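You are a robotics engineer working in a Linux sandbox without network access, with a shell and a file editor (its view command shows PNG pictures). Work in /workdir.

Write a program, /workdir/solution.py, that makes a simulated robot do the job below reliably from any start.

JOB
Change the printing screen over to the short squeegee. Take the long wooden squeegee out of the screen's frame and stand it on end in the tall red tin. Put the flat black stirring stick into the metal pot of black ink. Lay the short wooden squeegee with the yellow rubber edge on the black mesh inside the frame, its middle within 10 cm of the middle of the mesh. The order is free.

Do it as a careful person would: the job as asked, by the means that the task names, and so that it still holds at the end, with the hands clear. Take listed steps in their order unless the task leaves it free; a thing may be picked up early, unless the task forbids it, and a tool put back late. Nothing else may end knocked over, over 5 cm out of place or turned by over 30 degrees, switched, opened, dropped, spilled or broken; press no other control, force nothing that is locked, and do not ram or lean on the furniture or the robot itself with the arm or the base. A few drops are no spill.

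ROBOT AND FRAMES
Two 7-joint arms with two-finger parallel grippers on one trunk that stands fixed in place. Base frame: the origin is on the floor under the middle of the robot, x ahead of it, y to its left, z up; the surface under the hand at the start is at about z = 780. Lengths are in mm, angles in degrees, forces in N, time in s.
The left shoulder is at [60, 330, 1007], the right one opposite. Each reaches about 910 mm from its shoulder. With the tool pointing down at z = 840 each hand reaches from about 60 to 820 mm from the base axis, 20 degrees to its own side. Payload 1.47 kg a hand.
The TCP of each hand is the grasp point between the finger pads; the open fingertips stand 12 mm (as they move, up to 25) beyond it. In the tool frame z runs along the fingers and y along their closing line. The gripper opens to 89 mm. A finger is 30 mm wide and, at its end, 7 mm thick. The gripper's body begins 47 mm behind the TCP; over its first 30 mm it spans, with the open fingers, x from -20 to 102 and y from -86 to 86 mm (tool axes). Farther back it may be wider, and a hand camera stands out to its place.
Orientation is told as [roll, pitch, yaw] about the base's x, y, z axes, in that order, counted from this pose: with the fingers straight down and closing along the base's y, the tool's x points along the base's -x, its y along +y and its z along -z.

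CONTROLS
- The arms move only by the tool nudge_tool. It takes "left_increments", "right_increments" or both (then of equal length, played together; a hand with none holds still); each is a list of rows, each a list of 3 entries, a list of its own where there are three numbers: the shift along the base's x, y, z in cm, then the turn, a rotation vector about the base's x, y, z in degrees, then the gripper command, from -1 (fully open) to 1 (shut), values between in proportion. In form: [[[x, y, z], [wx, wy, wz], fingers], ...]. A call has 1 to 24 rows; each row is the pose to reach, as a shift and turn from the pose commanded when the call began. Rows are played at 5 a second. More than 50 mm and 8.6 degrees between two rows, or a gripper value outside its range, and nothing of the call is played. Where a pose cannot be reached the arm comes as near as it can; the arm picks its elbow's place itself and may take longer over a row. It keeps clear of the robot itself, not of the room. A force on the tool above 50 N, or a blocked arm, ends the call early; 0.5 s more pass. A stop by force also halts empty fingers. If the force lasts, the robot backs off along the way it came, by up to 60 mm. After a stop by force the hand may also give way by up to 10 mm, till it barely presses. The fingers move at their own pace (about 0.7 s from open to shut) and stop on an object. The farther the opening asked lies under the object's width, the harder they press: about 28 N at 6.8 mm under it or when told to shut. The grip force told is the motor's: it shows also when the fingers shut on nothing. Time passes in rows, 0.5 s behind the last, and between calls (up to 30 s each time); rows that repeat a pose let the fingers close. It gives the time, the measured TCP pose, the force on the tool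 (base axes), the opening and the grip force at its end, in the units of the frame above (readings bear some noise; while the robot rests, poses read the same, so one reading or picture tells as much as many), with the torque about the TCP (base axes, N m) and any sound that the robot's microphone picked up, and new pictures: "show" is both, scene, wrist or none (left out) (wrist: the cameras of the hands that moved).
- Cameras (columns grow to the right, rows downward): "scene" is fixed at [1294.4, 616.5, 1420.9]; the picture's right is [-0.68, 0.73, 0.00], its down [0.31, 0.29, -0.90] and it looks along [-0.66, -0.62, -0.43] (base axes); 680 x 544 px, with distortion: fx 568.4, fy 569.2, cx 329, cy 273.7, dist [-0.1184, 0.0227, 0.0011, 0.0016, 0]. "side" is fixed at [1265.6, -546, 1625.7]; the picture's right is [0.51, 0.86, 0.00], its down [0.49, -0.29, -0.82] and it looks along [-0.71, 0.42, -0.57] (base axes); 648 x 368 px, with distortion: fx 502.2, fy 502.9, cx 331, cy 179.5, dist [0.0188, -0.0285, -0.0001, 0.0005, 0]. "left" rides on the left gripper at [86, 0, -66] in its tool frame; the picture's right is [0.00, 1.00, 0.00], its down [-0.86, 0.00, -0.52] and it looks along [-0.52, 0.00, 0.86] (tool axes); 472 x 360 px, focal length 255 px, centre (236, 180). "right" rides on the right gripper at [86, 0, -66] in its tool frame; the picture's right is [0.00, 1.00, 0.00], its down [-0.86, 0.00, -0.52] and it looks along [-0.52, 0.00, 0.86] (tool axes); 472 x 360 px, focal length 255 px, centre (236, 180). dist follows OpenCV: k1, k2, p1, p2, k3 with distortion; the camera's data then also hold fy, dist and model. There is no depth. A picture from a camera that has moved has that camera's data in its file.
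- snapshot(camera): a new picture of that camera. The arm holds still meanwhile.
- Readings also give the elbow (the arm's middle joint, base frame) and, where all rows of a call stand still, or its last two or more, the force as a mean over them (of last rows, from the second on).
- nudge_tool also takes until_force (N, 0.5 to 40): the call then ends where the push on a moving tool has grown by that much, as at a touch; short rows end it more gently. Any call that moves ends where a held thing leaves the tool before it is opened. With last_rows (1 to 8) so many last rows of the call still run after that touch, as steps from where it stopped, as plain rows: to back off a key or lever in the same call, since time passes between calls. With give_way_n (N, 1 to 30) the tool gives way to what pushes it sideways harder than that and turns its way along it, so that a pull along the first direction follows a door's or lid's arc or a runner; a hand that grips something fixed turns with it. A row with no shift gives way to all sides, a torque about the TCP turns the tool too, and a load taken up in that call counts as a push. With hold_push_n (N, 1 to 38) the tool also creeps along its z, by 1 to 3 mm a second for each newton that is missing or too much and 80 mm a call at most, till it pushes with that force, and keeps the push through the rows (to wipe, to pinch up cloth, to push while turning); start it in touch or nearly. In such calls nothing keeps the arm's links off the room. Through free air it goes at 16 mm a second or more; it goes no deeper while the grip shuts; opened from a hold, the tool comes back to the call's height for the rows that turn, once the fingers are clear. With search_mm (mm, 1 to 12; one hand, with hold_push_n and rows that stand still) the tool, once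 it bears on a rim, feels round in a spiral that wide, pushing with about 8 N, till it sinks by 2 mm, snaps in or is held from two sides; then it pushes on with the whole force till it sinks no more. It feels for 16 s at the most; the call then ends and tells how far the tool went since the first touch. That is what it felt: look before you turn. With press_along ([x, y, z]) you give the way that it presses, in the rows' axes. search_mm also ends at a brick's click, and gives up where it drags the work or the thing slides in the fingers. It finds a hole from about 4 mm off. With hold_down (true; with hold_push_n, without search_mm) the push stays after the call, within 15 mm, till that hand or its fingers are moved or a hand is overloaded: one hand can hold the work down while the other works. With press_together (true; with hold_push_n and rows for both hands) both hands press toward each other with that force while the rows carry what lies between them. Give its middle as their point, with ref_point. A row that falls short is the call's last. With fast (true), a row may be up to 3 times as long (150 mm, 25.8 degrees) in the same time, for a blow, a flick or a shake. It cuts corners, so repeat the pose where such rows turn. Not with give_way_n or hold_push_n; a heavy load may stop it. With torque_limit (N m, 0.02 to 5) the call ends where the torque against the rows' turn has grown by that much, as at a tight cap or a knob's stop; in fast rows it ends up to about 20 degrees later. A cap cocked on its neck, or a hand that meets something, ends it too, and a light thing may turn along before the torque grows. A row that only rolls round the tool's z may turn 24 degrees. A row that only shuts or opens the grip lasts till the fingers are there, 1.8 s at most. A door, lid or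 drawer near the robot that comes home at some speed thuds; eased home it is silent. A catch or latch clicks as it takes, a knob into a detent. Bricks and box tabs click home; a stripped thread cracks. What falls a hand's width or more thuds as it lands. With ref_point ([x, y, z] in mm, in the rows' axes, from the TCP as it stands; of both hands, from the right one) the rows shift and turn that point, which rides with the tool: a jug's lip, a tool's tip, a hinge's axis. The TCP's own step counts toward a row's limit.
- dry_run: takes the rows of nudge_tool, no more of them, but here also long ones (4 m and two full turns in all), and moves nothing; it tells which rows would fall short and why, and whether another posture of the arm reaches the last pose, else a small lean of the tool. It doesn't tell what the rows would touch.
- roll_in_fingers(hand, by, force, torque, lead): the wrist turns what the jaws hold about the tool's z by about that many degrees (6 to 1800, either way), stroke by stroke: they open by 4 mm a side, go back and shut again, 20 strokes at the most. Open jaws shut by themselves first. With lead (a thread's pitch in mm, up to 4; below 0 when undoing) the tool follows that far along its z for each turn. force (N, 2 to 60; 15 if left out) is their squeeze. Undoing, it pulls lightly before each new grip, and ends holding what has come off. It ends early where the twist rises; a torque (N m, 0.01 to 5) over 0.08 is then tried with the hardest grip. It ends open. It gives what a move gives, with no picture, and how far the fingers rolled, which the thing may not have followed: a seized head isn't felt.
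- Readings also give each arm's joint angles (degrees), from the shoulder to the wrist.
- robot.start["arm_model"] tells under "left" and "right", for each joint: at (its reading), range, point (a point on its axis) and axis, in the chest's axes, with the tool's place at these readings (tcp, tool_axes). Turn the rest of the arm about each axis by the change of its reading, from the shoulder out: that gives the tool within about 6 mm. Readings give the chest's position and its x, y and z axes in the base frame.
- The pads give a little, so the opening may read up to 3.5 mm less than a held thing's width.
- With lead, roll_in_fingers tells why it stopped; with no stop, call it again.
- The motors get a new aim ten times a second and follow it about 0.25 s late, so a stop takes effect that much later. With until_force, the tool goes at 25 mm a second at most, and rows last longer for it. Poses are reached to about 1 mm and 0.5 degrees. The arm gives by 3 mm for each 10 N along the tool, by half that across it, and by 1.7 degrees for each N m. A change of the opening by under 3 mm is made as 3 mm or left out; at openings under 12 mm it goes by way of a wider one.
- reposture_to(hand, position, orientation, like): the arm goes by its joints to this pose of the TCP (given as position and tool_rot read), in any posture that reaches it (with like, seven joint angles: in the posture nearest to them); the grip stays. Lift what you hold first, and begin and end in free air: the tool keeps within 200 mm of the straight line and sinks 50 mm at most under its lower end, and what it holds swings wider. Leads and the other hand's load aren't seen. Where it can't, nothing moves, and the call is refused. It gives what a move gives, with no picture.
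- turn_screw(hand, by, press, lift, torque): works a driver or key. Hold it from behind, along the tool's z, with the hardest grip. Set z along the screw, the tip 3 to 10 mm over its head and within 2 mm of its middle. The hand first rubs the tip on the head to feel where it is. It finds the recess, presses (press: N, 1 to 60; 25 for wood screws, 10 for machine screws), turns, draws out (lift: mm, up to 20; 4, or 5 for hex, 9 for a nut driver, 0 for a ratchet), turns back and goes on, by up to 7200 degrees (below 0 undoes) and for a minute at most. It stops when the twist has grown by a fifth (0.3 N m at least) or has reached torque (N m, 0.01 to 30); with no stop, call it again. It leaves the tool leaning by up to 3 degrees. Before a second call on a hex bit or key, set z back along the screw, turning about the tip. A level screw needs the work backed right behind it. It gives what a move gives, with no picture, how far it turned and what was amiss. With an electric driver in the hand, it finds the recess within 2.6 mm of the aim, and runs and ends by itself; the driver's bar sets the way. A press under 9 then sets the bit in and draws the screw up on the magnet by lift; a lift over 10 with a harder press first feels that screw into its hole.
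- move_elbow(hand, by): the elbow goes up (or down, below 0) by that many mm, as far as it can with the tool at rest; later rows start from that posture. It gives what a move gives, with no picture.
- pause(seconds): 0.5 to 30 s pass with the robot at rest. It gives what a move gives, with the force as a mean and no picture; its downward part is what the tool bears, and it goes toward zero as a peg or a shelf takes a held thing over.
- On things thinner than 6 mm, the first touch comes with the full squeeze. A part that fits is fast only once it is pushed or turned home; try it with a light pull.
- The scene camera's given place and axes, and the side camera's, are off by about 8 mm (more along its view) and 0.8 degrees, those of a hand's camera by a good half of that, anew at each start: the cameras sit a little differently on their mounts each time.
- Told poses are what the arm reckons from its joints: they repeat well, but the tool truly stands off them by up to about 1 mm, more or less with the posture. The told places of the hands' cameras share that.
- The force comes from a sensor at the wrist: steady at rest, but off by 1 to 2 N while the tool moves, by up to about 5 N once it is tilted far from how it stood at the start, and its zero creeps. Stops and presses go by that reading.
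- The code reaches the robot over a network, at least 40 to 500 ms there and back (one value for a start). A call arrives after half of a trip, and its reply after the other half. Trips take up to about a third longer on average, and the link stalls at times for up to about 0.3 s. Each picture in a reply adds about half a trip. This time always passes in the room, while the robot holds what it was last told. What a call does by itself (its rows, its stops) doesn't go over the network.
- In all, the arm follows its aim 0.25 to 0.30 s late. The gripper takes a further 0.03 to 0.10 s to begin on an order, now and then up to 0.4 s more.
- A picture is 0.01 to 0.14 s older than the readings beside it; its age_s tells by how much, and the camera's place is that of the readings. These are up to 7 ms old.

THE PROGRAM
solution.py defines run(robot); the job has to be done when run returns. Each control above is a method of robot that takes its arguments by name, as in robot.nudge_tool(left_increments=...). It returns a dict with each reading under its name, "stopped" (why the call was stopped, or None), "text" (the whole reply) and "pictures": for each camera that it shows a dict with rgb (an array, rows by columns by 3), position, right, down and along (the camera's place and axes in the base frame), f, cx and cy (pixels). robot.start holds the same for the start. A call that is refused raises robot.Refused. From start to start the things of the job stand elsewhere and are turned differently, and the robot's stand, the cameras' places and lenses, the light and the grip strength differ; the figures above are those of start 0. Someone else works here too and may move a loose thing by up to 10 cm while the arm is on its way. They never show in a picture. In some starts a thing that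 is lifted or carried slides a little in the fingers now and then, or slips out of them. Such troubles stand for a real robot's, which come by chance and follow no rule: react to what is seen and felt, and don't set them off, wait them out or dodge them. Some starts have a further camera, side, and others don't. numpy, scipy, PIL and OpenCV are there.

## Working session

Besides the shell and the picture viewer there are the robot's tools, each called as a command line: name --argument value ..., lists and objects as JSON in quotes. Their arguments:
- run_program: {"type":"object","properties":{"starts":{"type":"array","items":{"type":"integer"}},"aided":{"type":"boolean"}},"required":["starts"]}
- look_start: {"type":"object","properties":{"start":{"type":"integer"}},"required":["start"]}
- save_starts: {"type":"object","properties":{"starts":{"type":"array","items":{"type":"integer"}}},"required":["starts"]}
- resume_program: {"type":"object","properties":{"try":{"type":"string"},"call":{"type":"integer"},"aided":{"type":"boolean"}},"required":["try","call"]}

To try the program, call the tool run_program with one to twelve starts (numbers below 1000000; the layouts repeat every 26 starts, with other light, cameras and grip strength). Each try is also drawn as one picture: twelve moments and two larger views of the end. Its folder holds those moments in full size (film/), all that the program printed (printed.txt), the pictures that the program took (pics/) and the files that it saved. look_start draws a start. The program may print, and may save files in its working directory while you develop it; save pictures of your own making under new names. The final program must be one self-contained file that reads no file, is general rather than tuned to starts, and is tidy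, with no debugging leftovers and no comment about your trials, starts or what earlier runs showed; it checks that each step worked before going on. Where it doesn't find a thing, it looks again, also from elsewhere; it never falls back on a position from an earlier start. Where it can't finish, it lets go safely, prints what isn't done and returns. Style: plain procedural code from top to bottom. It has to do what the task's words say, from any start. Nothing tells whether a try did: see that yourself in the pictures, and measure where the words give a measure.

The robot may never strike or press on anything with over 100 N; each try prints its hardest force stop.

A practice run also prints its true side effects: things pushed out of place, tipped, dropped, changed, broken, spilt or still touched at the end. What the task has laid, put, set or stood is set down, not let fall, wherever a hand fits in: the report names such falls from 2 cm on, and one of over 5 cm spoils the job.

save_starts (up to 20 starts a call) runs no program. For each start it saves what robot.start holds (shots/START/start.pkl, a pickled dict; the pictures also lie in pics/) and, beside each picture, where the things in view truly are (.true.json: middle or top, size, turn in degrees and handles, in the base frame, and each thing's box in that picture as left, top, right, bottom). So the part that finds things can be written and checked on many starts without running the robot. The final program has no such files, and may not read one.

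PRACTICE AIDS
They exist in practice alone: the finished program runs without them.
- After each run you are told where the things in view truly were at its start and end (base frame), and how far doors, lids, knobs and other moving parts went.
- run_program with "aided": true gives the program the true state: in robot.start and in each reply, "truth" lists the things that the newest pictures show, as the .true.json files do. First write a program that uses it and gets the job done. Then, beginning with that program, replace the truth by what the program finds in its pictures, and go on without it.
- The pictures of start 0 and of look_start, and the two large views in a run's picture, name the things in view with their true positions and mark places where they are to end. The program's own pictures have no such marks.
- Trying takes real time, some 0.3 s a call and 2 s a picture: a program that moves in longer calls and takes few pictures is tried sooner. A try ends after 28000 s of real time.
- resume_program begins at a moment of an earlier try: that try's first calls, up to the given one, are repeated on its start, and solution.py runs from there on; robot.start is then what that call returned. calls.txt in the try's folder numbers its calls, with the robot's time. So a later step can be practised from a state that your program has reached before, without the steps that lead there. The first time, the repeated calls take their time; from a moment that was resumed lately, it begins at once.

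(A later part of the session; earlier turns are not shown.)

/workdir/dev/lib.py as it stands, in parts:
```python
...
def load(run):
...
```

run_program --starts '[11,13,14,15,16,17,18,19,20,21,22,23]' --aided true

```text
start 11: the program ran to its end; ended at 270 s after 143 calls; force stops 0; side effects: none; picture: runs/013_start11/film.png
truly, at the start (base frame, mm): long squeegee middle [634.0, -2.0, 796.0], turned -90.0 degrees; red tool tin middle [300.0, -477.0, 865.0], turned -13.0 degrees; black ink stirrer middle [423.0, 81.0, 783.0], turned 68.0 degrees; black ink pot middle [459.0, 253.0, 823.0], turned 100.0 degrees; short squeegee middle [374.0, -145.0, 790.0], turned -90.0 degrees; screen mesh top [810.0, -2.0, 786.0], turned -90.0 degrees
truly, at the end (base frame, mm): long squeegee middle [297.0, -479.0, 932.0], turned -60.0 degrees; red tool tin middle [300.0, -477.0, 865.0], turned -13.0 degrees; black ink stirrer middle [429.0, 262.0, 860.0], turned -17.0 degrees; black ink pot middle [460.0, 253.0, 823.0], turned 100.0 degrees; short squeegee middle [810.0, -8.0, 796.0], turned -150.0 degrees; screen mesh top [810.0, -2.0, 786.0], turned -90.0 degrees
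truly, parts that move: printing screen turns from 0 (shut) to 100 (open) degrees: -0 at the start, -0 to -0 on the way, -0 at the end; middle wing screw turns from 0 (shut) to 180 (open) degrees: 0 at the start, 0 to 0 on the way, 0 at the end; right wing screw turns from 0 (shut) to 180 (open) degrees: 0 at the start, 0 to 0 on the way, 0 at the end; left wing screw turns from 0 (shut) to 180 (open) degrees: 0 at the start, 0 to 0 on the way, 0 at the end
All three things are in their places.

start 13: the program ran to its end; ended at 266 s after 176 calls; force stops 0; side effects: none; picture: runs/013_start13/film.png
truly, at the start (base frame, mm): long squeegee middle [634.0, 48.0, 796.0], turned -90.0 degrees; red tool tin middle [373.0, -459.0, 865.0], turned -36.0 degrees; black ink stirrer middle [333.0, 80.0, 783.0], turned 36.0 degrees; black ink pot middle [460.0, 304.0, 823.0], turned 81.0 degrees; short squeegee middle [374.0, -95.0, 790.0], turned -90.0 degrees; screen mesh top [810.0, 48.0, 786.0], turned -90.0 degrees
truly, at the end (base frame, mm): long squeegee middle [371.0, -463.0, 931.0], turned -37.0 degrees; red tool tin middle [373.0, -459.0, 865.0], turned -36.0 degrees; black ink stirrer middle [469.0, 273.0, 860.0], turned 106.0 degrees; black ink pot middle [460.0, 304.0, 823.0], turned 81.0 degrees; short squeegee middle [773.0, 64.0, 796.0], turned -15.0 degrees; screen mesh top [810.0, 48.0, 786.0], turned -90.0 degrees
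truly, parts that move: printing screen turns from 0 (shut) to 100 (open) degrees: -0 at the start, -0 to -0 on the way, -0 at the end; middle wing screw turns from 0 (shut) to 180 (open) degrees: 0 at the start, 0 to 0 on the way, 0 at the end; right wing screw turns from 0 (shut) to 180 (open) degrees: 0 at the start, 0 to 0 on the way, 0 at the end
Setback: the stirring stick does not keep still over the ink pot.
All three things are in their places.

start 14: the program ran to its end; ended at 246 s after 146 calls; force stops 0; side effects: none; picture: runs/013_start14/film.png
truly, at the start (base frame, mm): long squeegee middle [634.0, 48.0, 796.0], turned -90.0 degrees; red tool tin middle [375.0, -502.0, 865.0], turned -126.0 degrees; black ink stirrer middle [298.0, 158.0, 783.0], turned -101.0 degrees; black ink pot middle [460.0, 238.0, 823.0], turned 163.0 degrees; short squeegee middle [374.0, -95.0, 790.0], turned -90.0 degrees; screen mesh top [810.0, 48.0, 786.0], turned -90.0 degrees
truly, at the end (base frame, mm): long squeegee middle [374.0, -504.0, 931.0], turned -105.0 degrees; red tool tin middle [375.0, -502.0, 865.0], turned -126.0 degrees; black ink stirrer middle [485.0, 257.0, 859.0], turned -144.0 degrees; black ink pot middle [460.0, 238.0, 823.0], turned 162.0 degrees; short squeegee middle [772.0, 59.0, 796.0], turned -30.0 degrees; screen mesh top [810.0, 48.0, 786.0], turned -90.0 degrees
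truly, parts that move: printing screen turns from 0 (shut) to 100 (open) degrees: -0 at the start, -0 to -0 on the way, -0 at the end; middle wing screw turns from 0 (shut) to 180 (open) degrees: 0 at the start, 0 to 0 on the way, 0 at the end; left wing screw turns from 0 (shut) to 180 (open) degrees: 0 at the start, 0 to 0 on the way, 0 at the end; right wing screw turns from 0 (shut) to 180 (open) degrees: 0 at the start, 0 to 0 on the way, 0 at the end
All three things are in their places.

start 15: the program ran to its end; ended at 328 s after 202 calls; force stops 0; side effects: none; picture: runs/013_start15/film.png
truly, at the start (base frame, mm): long squeegee middle [634.0, 48.0, 796.0], turned -90.0 degrees; red tool tin middle [381.0, -435.0, 865.0], turned -15.0 degrees; black ink stirrer middle [485.0, -23.0, 783.0], turned -87.0 degrees; black ink pot middle [364.0, 245.0, 823.0], turned 85.0 degrees; short squeegee middle [374.0, -95.0, 790.0], turned -90.0 degrees; screen mesh top [810.0, 48.0, 786.0], turned -90.0 degrees
truly, at the end (base frame, mm): long squeegee middle [377.0, -437.0, 931.0], turned -18.0 degrees; red tool tin middle [381.0, -435.0, 865.0], turned -15.0 degrees; black ink stirrer middle [336.0, 250.0, 859.0], turned -13.0 degrees; black ink pot middle [367.0, 244.0, 823.0], turned 86.0 degrees; short squeegee middle [810.0, 53.0, 796.0], turned -30.0 degrees; screen mesh top [810.0, 48.0, 786.0], turned -90.0 degrees
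truly, parts that move: printing screen turns from 0 (shut) to 100 (open) degrees: -0 at the start, -0 to -0 on the way, -0 at the end; middle wing screw turns from 0 (shut) to 180 (open) degrees: 0 at the start, 0 to 0 on the way, 0 at the end; left wing screw turns from 0 (shut) to 180 (open) degrees: 0 at the start, 0 to 0 on the way, 0 at the end; right wing screw turns from 0 (shut) to 180 (open) degrees: 0 at the start, 0 to 0 on the way, 0 at the end
Setback: the short squeegee has slipped out of the hand.
The short squeegee is no longer in the hand.
Setback: the short squeegee has slipped out of the hand.
The short squeegee is no longer in the hand.
All three things are in their places.

start 16: the program ran to its end; ended at 262 s after 147 calls; force stops 0; side effects: none; picture: runs/013_start16/film.png
truly, at the start (base frame, mm): long squeegee middle [634.0, 48.0, 796.0], turned -90.0 degrees; red tool tin middle [316.0, -299.0, 865.0], turned 80.0 degrees; black ink stirrer middle [340.0, 198.0, 783.0], turned -83.0 degrees; black ink pot middle [455.0, 157.0, 823.0], turned -45.0 degrees; short squeegee middle [374.0, -95.0, 790.0], turned -90.0 degrees; screen mesh top [810.0, 48.0, 786.0], turned -90.0 degrees
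truly, at the end (base frame, mm): long squeegee middle [312.0, -301.0, 931.0], turned -17.0 degrees; red tool tin middle [316.0, -299.0, 865.0], turned 80.0 degrees; black ink stirrer middle [486.0, 164.0, 859.0], turned -165.0 degrees; black ink pot middle [455.0, 157.0, 823.0], turned -45.0 degrees; short squeegee middle [771.0, 65.0, 796.0], turned -30.0 degrees; screen mesh top [810.0, 48.0, 786.0], turned -90.0 degrees
truly, parts that move: printing screen turns from 0 (shut) to 100 (open) degrees: -0 at the start, -0 to -0 on the way, -0 at the end; middle wing screw turns from 0 (shut) to 180 (open) degrees: 0 at the start, 0 to 0 on the way, 0 at the end; left wing screw turns from 0 (shut) to 180 (open) degrees: 0 at the start, 0 to 0 on the way, 0 at the end; right wing screw turns from 0 (shut) to 180 (open) degrees: 0 at the start, 0 to 0 on the way, 0 at the end
All three things are in their places.

start 17: the program ran to its end; ended at 225 s after 143 calls; force stops 0; side effects: none; picture: runs/013_start17/film.png
truly, at the start (base frame, mm): long squeegee middle [634.0, 48.0, 796.0], turned -90.0 degrees; red tool tin middle [406.0, -454.0, 865.0], turned 60.0 degrees; black ink stirrer middle [331.0, 165.0, 783.0], turned 101.0 degrees; black ink pot middle [457.0, 155.0, 823.0], turned 137.0 degrees; short squeegee middle [374.0, -95.0, 790.0], turned -90.0 degrees; screen mesh top [810.0, 48.0, 786.0], turned -90.0 degrees
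truly, at the end (base frame, mm): long squeegee middle [404.0, -456.0, 931.0], turned 74.0 degrees; red tool tin middle [406.0, -454.0, 865.0], turned 60.0 degrees; black ink stirrer middle [459.0, 123.0, 860.0], turned 95.0 degrees; black ink pot middle [457.0, 155.0, 823.0], turned 137.0 degrees; short squeegee middle [772.0, 76.0, 796.0], turned -30.0 degrees; screen mesh top [810.0, 48.0, 786.0], turned -90.0 degrees
truly, parts that move: printing screen turns from 0 (shut) to 100 (open) degrees: -0 at the start, -0 to -0 on the way, -0 at the end
All three things are in their places.

start 18: the program ran to its end; ended at 233 s after 154 calls; force stops 0; side effects: none; picture: runs/013_start18/film.png
truly, at the start (base frame, mm): long squeegee middle [634.0, 48.0, 796.0], turned -90.0 degrees; red tool tin middle [313.0, -329.0, 865.0], turned 3.0 degrees; black ink stirrer middle [332.0, 112.0, 783.0], turned -94.0 degrees; black ink pot middle [429.0, 74.0, 823.0], turned 119.0 degrees; short squeegee middle [374.0, -95.0, 790.0], turned -90.0 degrees; screen mesh top [810.0, 48.0, 786.0], turned -90.0 degrees
truly, at the end (base frame, mm): long squeegee middle [310.0, -330.0, 931.0], turned 4.0 degrees; red tool tin middle [313.0, -329.0, 865.0], turned 3.0 degrees; black ink stirrer middle [461.0, 73.0, 860.0], turned 179.0 degrees; black ink pot middle [429.0, 74.0, 823.0], turned 119.0 degrees; short squeegee middle [775.0, 66.0, 796.0], turned -30.0 degrees; screen mesh top [810.0, 48.0, 786.0], turned -90.0 degrees
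truly, parts that move: printing screen turns from 0 (shut) to 100 (open) degrees: -0 at the start, -0 to -0 on the way, -0 at the end; middle wing screw turns from 0 (shut) to 180 (open) degrees: 0 at the start, 0 to 0 on the way, 0 at the end; left wing screw turns from 0 (shut) to 180 (open) degrees: 0 at the start, 0 to 0 on the way, 0 at the end; right wing screw turns from 0 (shut) to 180 (open) degrees: 0 at the start, 0 to 0 on the way, 0 at the end
All three things are in their places.

start 19: the program ran to its end; ended at 238 s after 148 calls; force stops 0; side effects: none; picture: runs/013_start19/film.png
truly, at the start (base frame, mm): long squeegee middle [634.0, 148.0, 796.0], turned -90.0 degrees; red tool tin middle [398.0, -422.0, 865.0], turned -96.0 degrees; black ink stirrer middle [312.0, 254.0, 783.0], turned 112.0 degrees; black ink pot middle [469.0, 260.0, 823.0], turned -36.0 degrees; short squeegee middle [374.0, 5.0, 790.0], turned -90.0 degrees; screen mesh top [810.0, 148.0, 786.0], turned -90.0 degrees
truly, at the end (base frame, mm): long squeegee middle [397.0, -423.0, 932.0], turned 129.0 degrees; red tool tin middle [398.0, -422.0, 865.0], turned -96.0 degrees; black ink stirrer middle [486.0, 231.0, 861.0], turned 120.0 degrees; black ink pot middle [469.0, 260.0, 823.0], turned -36.0 degrees; short squeegee middle [808.0, 142.0, 796.0], turned -15.0 degrees; screen mesh top [810.0, 148.0, 786.0], turned -90.0 degrees
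truly, parts that move: printing screen turns from 0 (shut) to 100 (open) degrees: -0 at the start, -0 to -0 on the way, -0 at the end; middle wing screw turns from 0 (shut) to 180 (open) degrees: 0 at the start, 0 to 0 on the way, 0 at the end; left wing screw turns from 0 (shut) to 180 (open) degrees: 0 at the start, 0 to 0 on the way, 0 at the end; right wing screw turns from 0 (shut) to 180 (open) degrees: 0 at the start, 0 to 0 on the way, 0 at the end
All three things are in their places.

start 20: the program ran to its end; ended at 222 s after 147 calls; force stops 0; side effects: none; picture: runs/013_start20/film.png
truly, at the start (base frame, mm): long squeegee middle [634.0, -2.0, 796.0], turned -90.0 degrees; red tool tin middle [413.0, -519.0, 865.0], turned -66.0 degrees; black ink stirrer middle [353.0, 89.0, 783.0], turned 80.0 degrees; black ink pot middle [475.0, 173.0, 823.0], turned -117.0 degrees; short squeegee middle [374.0, -145.0, 790.0], turned -90.0 degrees; screen mesh top [810.0, -2.0, 786.0], turned -90.0 degrees
truly, at the end (base frame, mm): long squeegee middle [413.0, -519.0, 931.0], turned -61.0 degrees; red tool tin middle [413.0, -519.0, 865.0], turned -66.0 degrees; black ink stirrer middle [476.0, 142.0, 860.0], turned 89.0 degrees; black ink pot middle [475.0, 174.0, 823.0], turned -117.0 degrees; short squeegee middle [809.0, -7.0, 796.0], turned -150.0 degrees; screen mesh top [810.0, -2.0, 786.0], turned -90.0 degrees
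truly, parts that move: printing screen turns from 0 (shut) to 100 (open) degrees: -0 at the start, -0 to -0 on the way, -0 at the end; middle wing screw turns from 0 (shut) to 180 (open) degrees: 0 at the start, 0 to 0 on the way, 0 at the end; right wing screw turns from 0 (shut) to 180 (open) degrees: 0 at the start, 0 to 0 on the way, 0 at the end; left wing screw turns from 0 (shut) to 180 (open) degrees: 0 at the start, 0 to 0 on the way, 0 at the end
All three things are in their places.

start 21: the program ran to its end; ended at 574 s after 392 calls; force stops 0; side effects: none; picture: runs/013_start21/film.png
truly, at the start (base frame, mm): long squeegee middle [634.0, 48.0, 796.0], turned -90.0 degrees; red tool tin middle [358.0, -469.0, 865.0], turned -106.0 degrees; black ink stirrer middle [295.0, 177.0, 783.0], turned -65.0 degrees; black ink pot middle [412.0, 159.0, 823.0], turned -180.0 degrees; short squeegee middle [374.0, -95.0, 790.0], turned -90.0 degrees; screen mesh top [810.0, 48.0, 786.0], turned -90.0 degrees
truly, at the end (base frame, mm): long squeegee middle [356.0, -471.0, 931.0], turned -65.0 degrees; red tool tin middle [358.0, -469.0, 865.0], turned -106.0 degrees; black ink stirrer middle [386.0, 176.0, 860.0], turned -34.0 degrees; black ink pot middle [412.0, 158.0, 823.0], turned -180.0 degrees; short squeegee middle [472.0, -101.0, 806.0], turned -92.0 degrees; screen mesh top [810.0, 48.0, 786.0], turned -90.0 degrees
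truly, parts that move: printing screen turns from 0 (shut) to 100 (open) degrees: -0 at the start, -0 to -0 on the way, -0 at the end
Setback: the left arm was stopped on its way.
The short squeegee is no longer in the hand.
Setback: the short squeegee can't be found.
Setback: the stirring stick has slipped out of the hand.
The stirring stick is no longer in the hand.
Setback: the short squeegee can't be found.
Setback: the short squeegee can't be found.
Setback: the short squeegee can't be found.
Setback: the short squeegee can't be found.
Not done: the short squeegee is not known to be in the screen.

start 22: the program ran to its end; ended at 286 s after 182 calls; force stops 0; side effects: none; picture: runs/013_start22/film.png
truly, at the start (base frame, mm): long squeegee middle [684.0, -2.0, 796.0], turned -90.0 degrees; red tool tin middle [455.0, -418.0, 865.0], turned -171.0 degrees; black ink stirrer middle [526.0, -48.0, 783.0], turned -107.0 degrees; black ink pot middle [369.0, 197.0, 823.0], turned -112.0 degrees; short squeegee middle [424.0, -145.0, 790.0], turned -90.0 degrees; screen mesh top [860.0, -2.0, 786.0], turned -90.0 degrees
truly, at the end (base frame, mm): long squeegee middle [451.0, -419.0, 931.0], turned -142.0 degrees; red tool tin middle [455.0, -418.0, 865.0], turned -171.0 degrees; black ink stirrer middle [342.0, 211.0, 859.0], turned 151.0 degrees; black ink pot middle [370.0, 197.0, 823.0], turned -112.0 degrees; short squeegee middle [803.0, 15.0, 796.0], turned -30.0 degrees; screen mesh top [860.0, -2.0, 786.0], turned -90.0 degrees
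truly, parts that move: printing screen turns from 0 (shut) to 100 (open) degrees: -0 at the start, -0 to -0 on the way, -0 at the end; middle wing screw turns from 0 (shut) to 180 (open) degrees: 0 at the start, 0 to 0 on the way, 0 at the end; left wing screw turns from 0 (shut) to 180 (open) degrees: 0 at the start, 0 to 0 on the way, 0 at the end; right wing screw turns from 0 (shut) to 180 (open) degrees: 0 at the start, 0 to 0 on the way, 0 at the end
Setback: the hand can't reach the middle of the mesh.
Setback: the hand can't reach the middle of the mesh.
Setback: the hand can't reach the middle of the mesh.
All three things are in their places.

start 23: the program ran to its end; ended at 256 s after 146 calls; force stops 0; side effects: none; picture: runs/013_start23/film.png
truly, at the start (base frame, mm): long squeegee middle [634.0, -2.0, 796.0], turned -90.0 degrees; red tool tin middle [411.0, -297.0, 865.0], turned 96.0 degrees; black ink stirrer middle [357.0, 103.0, 783.0], turned 160.0 degrees; black ink pot middle [449.0, 231.0, 823.0], turned 157.0 degrees; short squeegee middle [374.0, -145.0, 790.0], turned -90.0 degrees; screen mesh top [810.0, -2.0, 786.0], turned -90.0 degrees
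truly, at the end (base frame, mm): long squeegee middle [408.0, -298.0, 931.0], turned 113.0 degrees; red tool tin middle [411.0, -297.0, 865.0], turned 96.0 degrees; black ink stirrer middle [419.0, 239.0, 859.0], turned -14.0 degrees; black ink pot middle [450.0, 231.0, 823.0], turned 157.0 degrees; short squeegee middle [809.0, 2.0, 796.0], turned -30.0 degrees; screen mesh top [810.0, -2.0, 786.0], turned -90.0 degrees
truly, parts that move: printing screen turns from 0 (shut) to 100 (open) degrees: -0 at the start, -0 to -0 on the way, -0 at the end; middle wing screw turns from 0 (shut) to 180 (open) degrees: 0 at the start, 0 to 0 on the way, 0 at the end; left wing screw turns from 0 (shut) to 180 (open) degrees: 0 at the start, 0 to 0 on the way, 0 at the end; right wing screw turns from 0 (shut) to 180 (open) degrees: 0 at the start, 0 to 0 on the way, 0 at the end
All three things are in their places.
```

```bash
cd /workdir/runs && grep -n -E "SHIFT|STOP|PRINT|GRASP|HOLD|LOCATE short|MOVED" 013_start21/log.txt | grep -v "STOP touch *$" | cut -c1-260 | head -70
```

```text
40:LOCATE short [0, 1, 2] True [375.2 -95.1 -89.9] err [ 1.2 -0.1  0.1] 0.60 0.47 0.44 0.29 4.0s
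47:GRASP long right [   1.  -102.4   36.     2. ]
60:50 77.8 nudge r [634.1 -62.7 805.7] [  0.   36.2 -89.5] q [  12   39    5   96   47   46 -109] Fz -0.1 w 88.8 STOP stopped in row 11 (right hand): touch  EXTRA {'stopped in row 11 (right hand)': "the force on the tool changed by as much as was asked; the co
63:53 85.7 nudge r [ 635.    30.3 1033.3] [ -0.1  35.7 -90.1] q [ 19  29   5  75  34  64 -79] Fz -2.9 w 81.8   |long [635.  88. 918.] y-91.0 t90 [786.0, 1050.0] inhand [-20.4   0.1 127.3] SHIFT
64:54 87.3 nudge r [ 634.4   -3.  1071.4] [  0.   35.7 -90.1] q [ 16  26   4  74  34  70 -79] Fz -2.9 w 81.8   |long [635.  33. 946.] y-91.0 t90 [803.0, 1089.0] inhand [-43.9   0.5 122.8] SHIFT
66:HOLD long [15] [-41.    0.9 114. ] end [-81.6   1.9 255.8] bend -16.0 err [ 3.   0.4 -8.9] 0.55 0.65 0.76 0.76 0.77 0.52 0.48 0.46 0.47
68:57 90.6 repos r [ 456.6 -286.8 1271.4] [  2.1  25.8 -81. ] q [ -6  -2  -5  71  28 115 -98] Fz -3.2 w 81.8   |long [ 464. -301. 1139.] y126.0 t92 [990.0, 1289.0] inhand [-71.3   1.  112.7] SHIFT
69:58 92.2 repos r [ 364.1 -463.9 1253.8] [   0.1   16.1 -150.7] q [-34 -25   0  96  14 102 -60] Fz -3.2 w 81.8   |long [ 340. -479. 1120.] y33.0 t91 [972.0, 1268.0] inhand [-64.4   1.2 120.7] SHIFT
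75:HOLD long [16, 17] [-63.1   1.5 121.2] end [-127.4    1.9  254. ] bend -25.8 err [1.2 0.7 0.3] 0.76 0.76 0.61
77:64 99.0 nudge r [ 359.  -464.6 1269.9] [  -0.1   25.6 -150.2] q [-34 -28  -6  99  21  99 -63] Fz -3.7 w 81.8   |long [ 354. -468. 1133.] y79.0 t90 [985.0, 1281.0] inhand [-64.6   0.7 120.9] SHIFT
80:HOLD long [18, 19] [-61.6   1.  119.6] end [-126.4    1.3  252.1] bend -26.1 err [ 3.   0.3 -1.3] 0.83 0.83 0.82
85:70 112.8 nudge r [ 358.7 -465.4 1068.9] [   0.1   26.1 -151.5] q [-36 -40  -3 140  23  71 -73] Fz -3.5 w 81.8 STOP stopped in row 5 (right hand): touch  |long [ 355. -469.  932.] y127.0 t91 [784.0, 1080.0] inhand [-64.7   1.2 120.8] EXTRA {'stopped in row 5
98:GRASP short left [ 0.  0. 15.  5.]
105:LOCATE short [23] True [374.9 -95.5 -89.9] err [ 0.9 -0.5  0.1] 0.71 0.51 0.51 0.41 0.71 0.1s
108:LOCATE short [24] True [374.8 -95.5 -89.9] err [ 0.8 -0.5  0.1] 0.66 0.49 0.47 0.46 0.66 0.1s
111:LOCATE short [25] True [374.5 -95.  -90.1] err [ 0.5 -0.  -0.1] 0.64 0.46 0.48 0.47 0.64 0.1s
112:91 143.2 nudge l [375.  -91.8 796. ] [ 0.  15.  90.2] q [ 48  20   4 126  20  23 -56] Fz 0.0 w 88.8 STOP stopped in row 11 (left hand): touch  EXTRA {'stopped in row 11 (left hand)': "the force on the tool changed by as much as was asked; the commanded pos
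117:HOLD short [26] [2.4 0.4 6.2] end [74.6 -0.4 26.2] bend 74.5 err [ 0.5  0.5 -4.1] 0.73
118:96 150.2 repos l [523.6 -83.7 935.5] [  0.5  14.  109.5] q [ 38  22   2  97   9  50 -36] Fz -3.0 w 15.5 STOP stopped (left hand): the held thing left the tool  |short [ 472. -101.  806.] y-92.0 t111 [780.0, 832.0] inhand [-32.2  53.3 125.9] SHIFT EXTRA {'s
119:PRINT Setback: the left arm was stopped on its way.
121:PRINT The short squeegee is no longer in the hand.
133:LOCATE short [27, 28] False [518.8 -92.4 -70.6] err  0.34 0.31 0.30 0.34 0.16 0.3s
170:LOCATE short [29, 30, 31] False [518.8 -92.4 -70.6] err  0.30 0.24 0.22 0.29 0.14 1.4s
171:PRINT Setback: the short squeegee can't be found.
175:GRASP stick right [  0.  -60.    0.   13.3]
189:158 243.4 nudge r [271.2 231.4 804.8] [  0.1   0.  114.9] q [ 69  36   0  95   0  50 135] Fz 0.5 w 36.0 STOP stopped in row 10 (right hand): touch  EXTRA {'stopped in row 10 (right hand)': "the force on the tool changed by as much as was asked; the command
192:161 247.6 nudge r [270.9 231.9 864.9] [  0.   -0.1 114.9] q [ 69  31   0  92   0  57 135] Fz 0.0 w 0.0 STOP stopped in row 6 (right hand): the held thing left the tool  |stick [294. 181. 783.] y-65.0 t0 [780.0, 787.0] inhand [56.   0.5 81.8] SHIFT EXTRA {'
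193:PRINT Setback: the stirring stick has slipped out of the hand.
195:PRINT The stirring stick is no longer in the hand.
220:GRASP stick right [  0.  -60.    0.   13.3]
234:195 300.2 nudge r [270.2 234.9 804.7] [  0.   0. 115.] q [ 69  36   1  94  -1  50 135] Fz 1.0 w 36.0 STOP stopped in row 10 (right hand): touch  EXTRA {'stopped in row 10 (right hand)': "the force on the tool changed by as much as was asked; the commanded 
239:HOLD stick [51] [55.8 -2.4 30.9] end [155.6  -3.7  36.7] bend 86.7 err [-3.2 -2.1  8. ] 0.84
241:201 309.0 repos r [ 356.3  164.9 1084.2] [ -2.6 -36.6 146.7] q [47 21 -3 77 37 89 75] Fz 0.6 w 20.8   |stick [ 384.  148. 1028.] y-33.0 t40 [961.0, 1095.0] inhand [59.5  0.1 25.8] SHIFT
247:HOLD stick [52, 53] [54.5 -1.8 30.6] end [154.2  -1.8  38.6] bend 85.4 err [-7.1 -2.2  3.8] 0.89 0.88 0.89
251:209 324.6 nudge r [380.5 188.  929.9] [ -0.1 -48.  135.1] q [44 30 -2 91 53 72 64] Fz 0.7 w 20.8 STOP stopped in row 14 (right hand): touch  |stick [395. 173. 866.] y-45.0 t53 [784.0, 948.0] inhand [61.4  0.4 27.3] EXTRA {'stopped in row 14 (right hand)': 
254:211 326.6 nudge r [380.3 188.4 930.7] [ -0.3 -47.4 135.3] q [44 30 -2 91 52 71 64] Fz 0.8 w 45.5   |stick [386. 176. 860.] y-34.0 t45 [786.0, 934.0] MOVED
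268:LOCATE short [57, 58] False [518.8 -92.4 -70.6] err  0.33 0.31 0.31 0.32 0.16 0.3s
305:LOCATE short [59, 60, 61] False [518.8 -92.4 -70.6] err  0.29 0.24 0.28 0.26 0.14 1.4s
306:PRINT Setback: the short squeegee can't be found.
315:LOCATE short [71, 72] False [518.8 -92.4 -70.6] err  0.33 0.31 0.30 0.32 0.16 0.3s
352:LOCATE short [73, 74, 75] False [518.8 -92.4 -70.6] err  0.30 0.24 0.28 0.21 0.14 1.4s
353:PRINT Setback: the short squeegee can't be found.
361:LOCATE short [85, 86] False [518.8 -92.4 -70.6] err  0.33 0.31 0.30 0.32 0.16 0.3s
398:LOCATE short [87, 88, 89] False [518.8 -92.4 -70.6] err  0.30 0.24 0.27 0.27 0.14 1.5s
399:PRINT Setback: the short squeegee can't be found.
407:LOCATE short [99, 100] False [518.8 -92.4 -70.6] err  0.33 0.31 0.30 0.31 0.16 0.3s
444:LOCATE short [101, 102, 103] False [518.8 -92.4 -70.6] err  0.30 0.28 0.24 0.26 0.14 1.4s
445:PRINT Setback: the short squeegee can't be found.
449:PRINT Not done: the short squeegee is not known to be in the screen.
```

View /workdir/runs/013_start21/film.png

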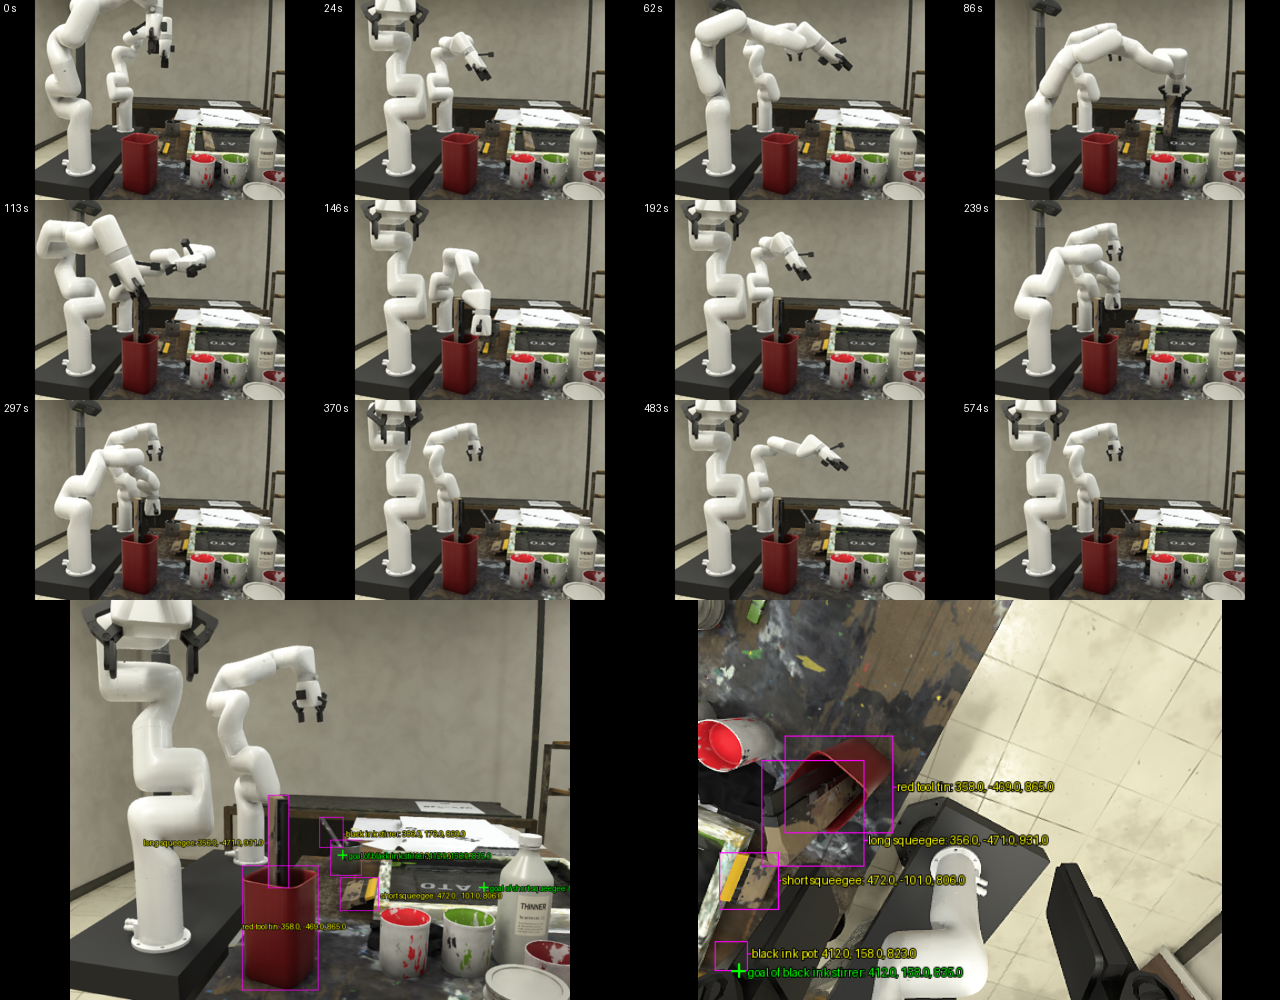

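```bash
cd /workdir && cat > dev/shots.py <<'E'
import pickle,sys,numpy as np,cv2
ims=[]
for a in sys.argv[1:]:
    r,idx=a.split(':'); S=pickle.load(open(f'/workdir/runs/{r}/shots.pkl','rb'))['shots']
    for i in idx.split(','):
        im=S[int(i)]['pic']['rgb'][...,::-1].copy(); cv2.putText(im,f'{r[4:]} #{i}',(5,15),0,0.5,(0,255,0),1); ims.append(im)
n=min(3,len(ims))
while len(ims)%n: ims.append(ims[0]*0)
cv2.imwrite('/workdir/dev/o.png',np.vstack([np.hstack(ims[k:k+n]) for k in range(0,len(ims),n)]))
E
python3 dev/shots.py 013_start21:26,27,28
sed -n '112,121p' runs/013_start21/log.txt | cut -c1-250; echo; grep -n -E "left the tool|SHIFT" runs/013_start15/log.txt | grep -v "|long" | cut -c1-250; echo; grep -n -B3 "left the tool" runs/013_start15/log.txt | cut -c1-120; echo;  grep -n -E "HOLD stick|LOCATE pot|PRINT|GRASP stick|\|stick" runs/013_start13/log.txt | cut -c1-220
```

```text
91 143.2 nudge l [375.  -91.8 796. ] [ 0.  15.  90.2] q [ 48  20   4 126  20  23 -56] Fz 0.0 w 88.8 STOP stopped in row 11 (left hand): touch  EXTRA {'stopped in row 11 (left hand)': "the force on the tool changed by as much as was asked; the command
92 144.1 nudge l [373.9 -90.8 799.7] [ 0.  15.  89.7] q [ 48  19   4 126  20  24 -57] Fz -0.9 w 88.8  
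93 145.7 nudge l [374.3 -90.8 799.8] [ 0.1 15.  89.7] q [ 48  19   4 126  20  24 -57] Fz -0.3 w 82.8  
94 148.5 nudge l [373.9 -90.5 920.4] [ 0.  15.  89.7] q [ 48   6   3 122  14  42 -50] Fz -1.8 w 82.8   |short [374. -95. 911.] y-90.0 t85 [895.0, 926.0] inhand [ 1.9 -0.1 10.2]
95 snap left #26
HOLD short [26] [2.4 0.4 6.2] end [74.6 -0.4 26.2] bend 74.5 err [ 0.5  0.5 -4.1] 0.73
96 150.2 repos l [523.6 -83.7 935.5] [  0.5  14.  109.5] q [ 38  22   2  97   9  50 -36] Fz -3.0 w 15.5 STOP stopped (left hand): the held thing left the tool  |short [ 472. -101.  806.] y-92.0 t111 [780.0, 832.0] inhand [-32.2  53.3 125.9] SHIFT EXT
PRINT Setback: the left arm was stopped on its way.
97 151.6 nudge l [518.  -88.6 937.4] [  0.6  14.7 108.9] q [ 38  22   2  98  10  49 -37] Fz -0.5 w 0.0  
PRINT The short squeegee is no longer in the hand.

110:91 154.1 nudge l [374.3 -91.5 853.4] [-0.2 15.1 90. ] q [ 50  13   1 125  18  32 -53] Fz -0.2 w 0.0 STOP stopped in row 5 (left hand): the held thing left the tool  EXTRA {'stopped in row 5 (left hand)': 'the held thing left the tool; the command
147:121 199.9 nudge l [376.3 -86.8 849.8] [ 0.1 29.8 89.3] q [ 30  11  21 132  48  21 -84] Fz -0.5 w 0.0 STOP stopped in row 5 (left hand): the held thing left the tool  EXTRA {'stopped in row 5 (left hand)': 'the held thing left the tool; the comman
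177:144 236.9 repos l [ 505.1  164.1 1010.8] [  8.   13.1 112.2] q [ 18  -2  -5 113  16  68 -61] Fz -0.5 w 19.6   |stick [521. 104. 964.] y-72.0 t18 [930.0, 998.0] inhand [49.4 -0.4 60.1] SHIFT
186:151 246.5 nudge l [ 351.5  248.  1074.3] [ -0.2 -42.4 165.1] q [ 15   2   0  99   0 121   1] Fz 1.2 w 19.2   |stick [346. 250. 992.] y-14.0 t75 [895.0, 1090.0] inhand [51.2 -0.3 64.7] SHIFT
193:156 257.7 nudge l [310.3 259.1 939.8] [ -0.1 -19.2 165. ] q [ 15 -23   1 142   0  80   0] Fz 0.5 w 19.2 STOP stopped in row 17 (left hand): touch  |stick [339. 251. 864.] y-15.0 t49 [787.0, 942.0] inhand [53.1  0.5 61.8] SHIFT |pot [367. 244. 823

107-88 149.7 nudge l [374.5 -91.8 795.8] [ 0.  14.9 90. ] q [ 50  20   2 126  21  24 -57] Fz 0.0 w 88.8 STOP stopped in 
108-89 150.6 nudge l [373.2 -91.1 800.1] [ 0.  14.9 90. ] q [ 50  19   2 126  21  24 -57] Fz -0.7 w 88.8  
109-90 152.3 nudge l [373.5 -91.2 800.2] [ 0. 15. 90.] q [ 50  19   2 126  21  24 -57] Fz -0.6 w 82.8  
110:91 154.1 nudge l [374.3 -91.5 853.4] [-0.2 15.1 90. ] q [ 50  13   1 125  18  32 -53] Fz -0.2 w 0.0 STOP stopped in 
--
144-118 195.6 nudge l [376.8 -86.4 798.4] [ 0.  30.  89.1] q [ 28  20  24 131  56  14 -94] Fz 0.1 w 88.8 STOP stopped in
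145-119 196.5 nudge l [375.6 -87.2 801.5] [ 0. 30. 89.] q [ 28  19  24 131  56  14 -94] Fz -0.8 w 88.4  
146-120 198.2 nudge l [375.8 -87.2 801.8] [-0.2 30.  89. ] q [ 28  19  24 131  56  14 -94] Fz -0.8 w 83.2  
147:121 199.9 nudge l [376.3 -86.8 849.8] [ 0.1 29.8 89.3] q [ 30  11  21 132  48  21 -84] Fz -0.5 w 0.0 STOP stopped in

43:LOCATE pot [0, 1, 2] True [460.3 303.5 -90. ] err [ 0.3 -0.5  0. ] 0.81 0.14 0.08 0.12 0.9s
129:GRASP stick left [  0.  -60.   30.    3.3]
146:120 192.6 nudge l [276.1  36.8 931.5] [   0.    30.  -143.6] q [ 65 -12   5 138 -31  66 122] Fz -0.3 w 19.5   |stick [333.  80. 904.] y37.0 t0 [900.0, 907.0] inhand [48.1 -1.  59.5]
148:HOLD stick [30] [58.7  0.5 67.7] end [141.6   0.5 123.6] bend 56.0 err [10.6  1.5  8.1] 0.68
150:123 195.6 repos l [ 429.6  191.1 1087.8] [   7.7   -7.1 -102.6] q [ 31 -24 -12 122   1  72  98] Fz -0.1 w 19.5   |stick [ 446.  229. 1023.] y73.0 t38 [958.0, 1088.0] inhand [48.3 -0.3 59.8] SHIFT
151:124 197.3 repos l [ 469.7  285.4 1081.2] [  0.1 -40.9 -60.1] q [-12 -26   0 133  43  66  92] Fz 0.0 w 19.5   |stick [ 471.  283. 1005.] y121.0 t71 [909.0, 1100.0] inhand [47.8 -0.2 59.4]
157:HOLD stick [31, 32] [51.6 -1.1 58.7] end [137.1  -1.4 110.6] bend 58.7 err [ 2.4 -0.4 -1. ] 0.74 0.76 0.78
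158:LOCATE pot [31, 32] True [460.7 301.6 -90. ] err [ 0.7 -2.4  0. ] 0.78 0.13 0.14 0.12 0.78 0.1s
159:130 204.2 nudge l [ 470.5  287.5 1070.4] [  0.1 -43.9 -59.8] q [-12 -26  -2 136  46  64  88] Fz 0.1 w 19.5   |stick [473. 282. 994.] y121.0 t74 [897.0, 1091.0] inhand [48.6 -0.7 59.2] SHIFT
162:HOLD stick [33, 34] [46.8 -0.7 67.4] end [125.2  -1.4 129.4] bend 51.7 err [-2.6  0.   7.5] 0.74 0.70 0.65
163:LOCATE pot [33, 34] True [460.7 301.6 -90. ] err [ 0.7 -2.4  0. ] 0.78 0.16 0.10 0.11 0.78 0.1s
164:133 205.6 nudge l [ 470.9  287.  1074.1] [ -0.1 -36.6 -59.6] q [-13 -25   2 132  39  65  95] Fz 0.0 w 19.5   |stick [469. 290. 997.] y121.0 t67 [904.0, 1091.0] inhand [48.8 -0.  59.8]
167:HOLD stick [35, 36] [42.8 -1.  55.5] end [126.1  -1.2 110.9] bend 56.4 err [-6.  -0.9 -4.3] 0.76 0.75 0.75
168:LOCATE pot [35, 36] True [460.8 301.7 -90. ] err [ 0.8 -2.3  0. ] 0.78 0.13 0.08 0.10 0.78 0.1s
169:136 206.9 nudge l [ 470.   288.6 1062.3] [  0.3 -41.2 -60.3] q [-12 -25  -1 136  44  64  89] Fz 0.2 w 19.5   |stick [471. 286. 985.] y120.0 t71 [890.0, 1081.0] inhand [48.8 -0.7 60. ]
172:HOLD stick [37, 38] [46.5 -0.7 68.9] end [122.8  -1.3 133.5] bend 49.8 err [-2.4 -0.   9. ] 0.74 0.71 0.68
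173:LOCATE pot [37, 38] True [460.8 301.6 -90. ] err [ 0.8 -2.4  0. ] 0.78 0.11 0.08 0.08 0.78 0.1s
174:139 208.2 nudge l [ 471.4  285.8 1075.3] [  0.1 -34.6 -59.8] q [-13 -25   3 131  37  66  96] Fz 0.1 w 19.5   |stick [468. 291. 999.] y121.0 t65 [907.0, 1090.0] inhand [48.4 -0.4 59.3]
175:PRINT Setback: the stirring stick does not keep still over the ink pot.
177:141 210.8 nudge l [ 471.3  285.3 1099.4] [  0.2 -34.6 -59.9] q [-13 -25   2 128  36  69  98] Fz 0.0 w 19.5   |stick [ 468.  290. 1023.] y121.0 t65 [931.0, 1115.0] inhand [48.1 -0.7 59.6]
188:LOCATE pot [39, 40] True [460.8 303.1 -90. ] err [ 0.8 -0.9  0. ] 0.67 0.16 0.14 0.14 0.67 0.1s
190:HOLD stick [41] [46.2 -0.1 54. ] end [127.9   0.2 111.6] bend 54.8 err [-2.1  0.4 -5.3] 0.69
194:156 234.3 repos l [ 466.3  282.4 1062.5] [ -0.1 -39.8 -75. ] q [-13 -18  -1 128  41  75  78] Fz -0.1 w 19.5   |stick [466. 282. 986.] y106.0 t70 [890.0, 1081.0] inhand [48.7 -0.3 59. ] SHIFT
199:HOLD stick [42, 43] [47.4 -0.6 69.5] end [121.6  -1.  136.5] bend 47.9 err [-1.2 -0.   9.7] 0.78 0.75 0.76
200:LOCATE pot [42, 43] True [460.6 301.8 -90. ] err [ 0.6 -2.2  0. ] 0.80 0.14 0.15 0.10 0.81 0.1s
201:161 240.8 nudge l [ 468.2  280.7 1076.4] [  0.3 -32.9 -75. ] q [-13 -19   2 124  35  75  85] Fz 0.1 w 19.5   |stick [ 466.  289. 1000.] y105.0 t63 [909.0, 1091.0] inhand [48.7 -0.3 59.5] SHIFT
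204:HOLD stick [44, 45] [45.5 -0.7 70.9] end [119.3  -1.2 138.5] bend 47.5 err [-3.2 -0.4 11.5] 0.73 0.73 0.71
205:LOCATE pot [44, 45] True [460.7 301.8 -90. ] err [ 0.7 -2.2  0. ] 0.79 0.15 0.09 0.12 0.79 0.1s
207:165 247.3 nudge l [469.1 276.  984.3] [  0.  -26.7 -75. ] q [-12 -16   7 134  32  61  83] Fz 0.6 w 19.5   |stick [465. 290. 908.] y106.0 t58 [821.0, 995.0] inhand [47.3 -0.3 61.6]
208:166 251.7 nudge l [478.1 241.8 932.7] [  0.2  -9.6 -75. ] q [-11  -9  18 133  15  52 104] Fz 0.7 w 19.5 STOP stopped in row 19 (left hand): touch  |stick [469. 273. 860.] y106.0 t46 [786.0, 935.0] inhand [44.2 -0.9 6
210:LOCATE pot [46] True [460.6 301.8 -90. ] err [ 0.6 -2.2  0. ] 0.77 0.19 0.20 0.11 0.77 0.1s
221:PRINT All three things are in their places.
```

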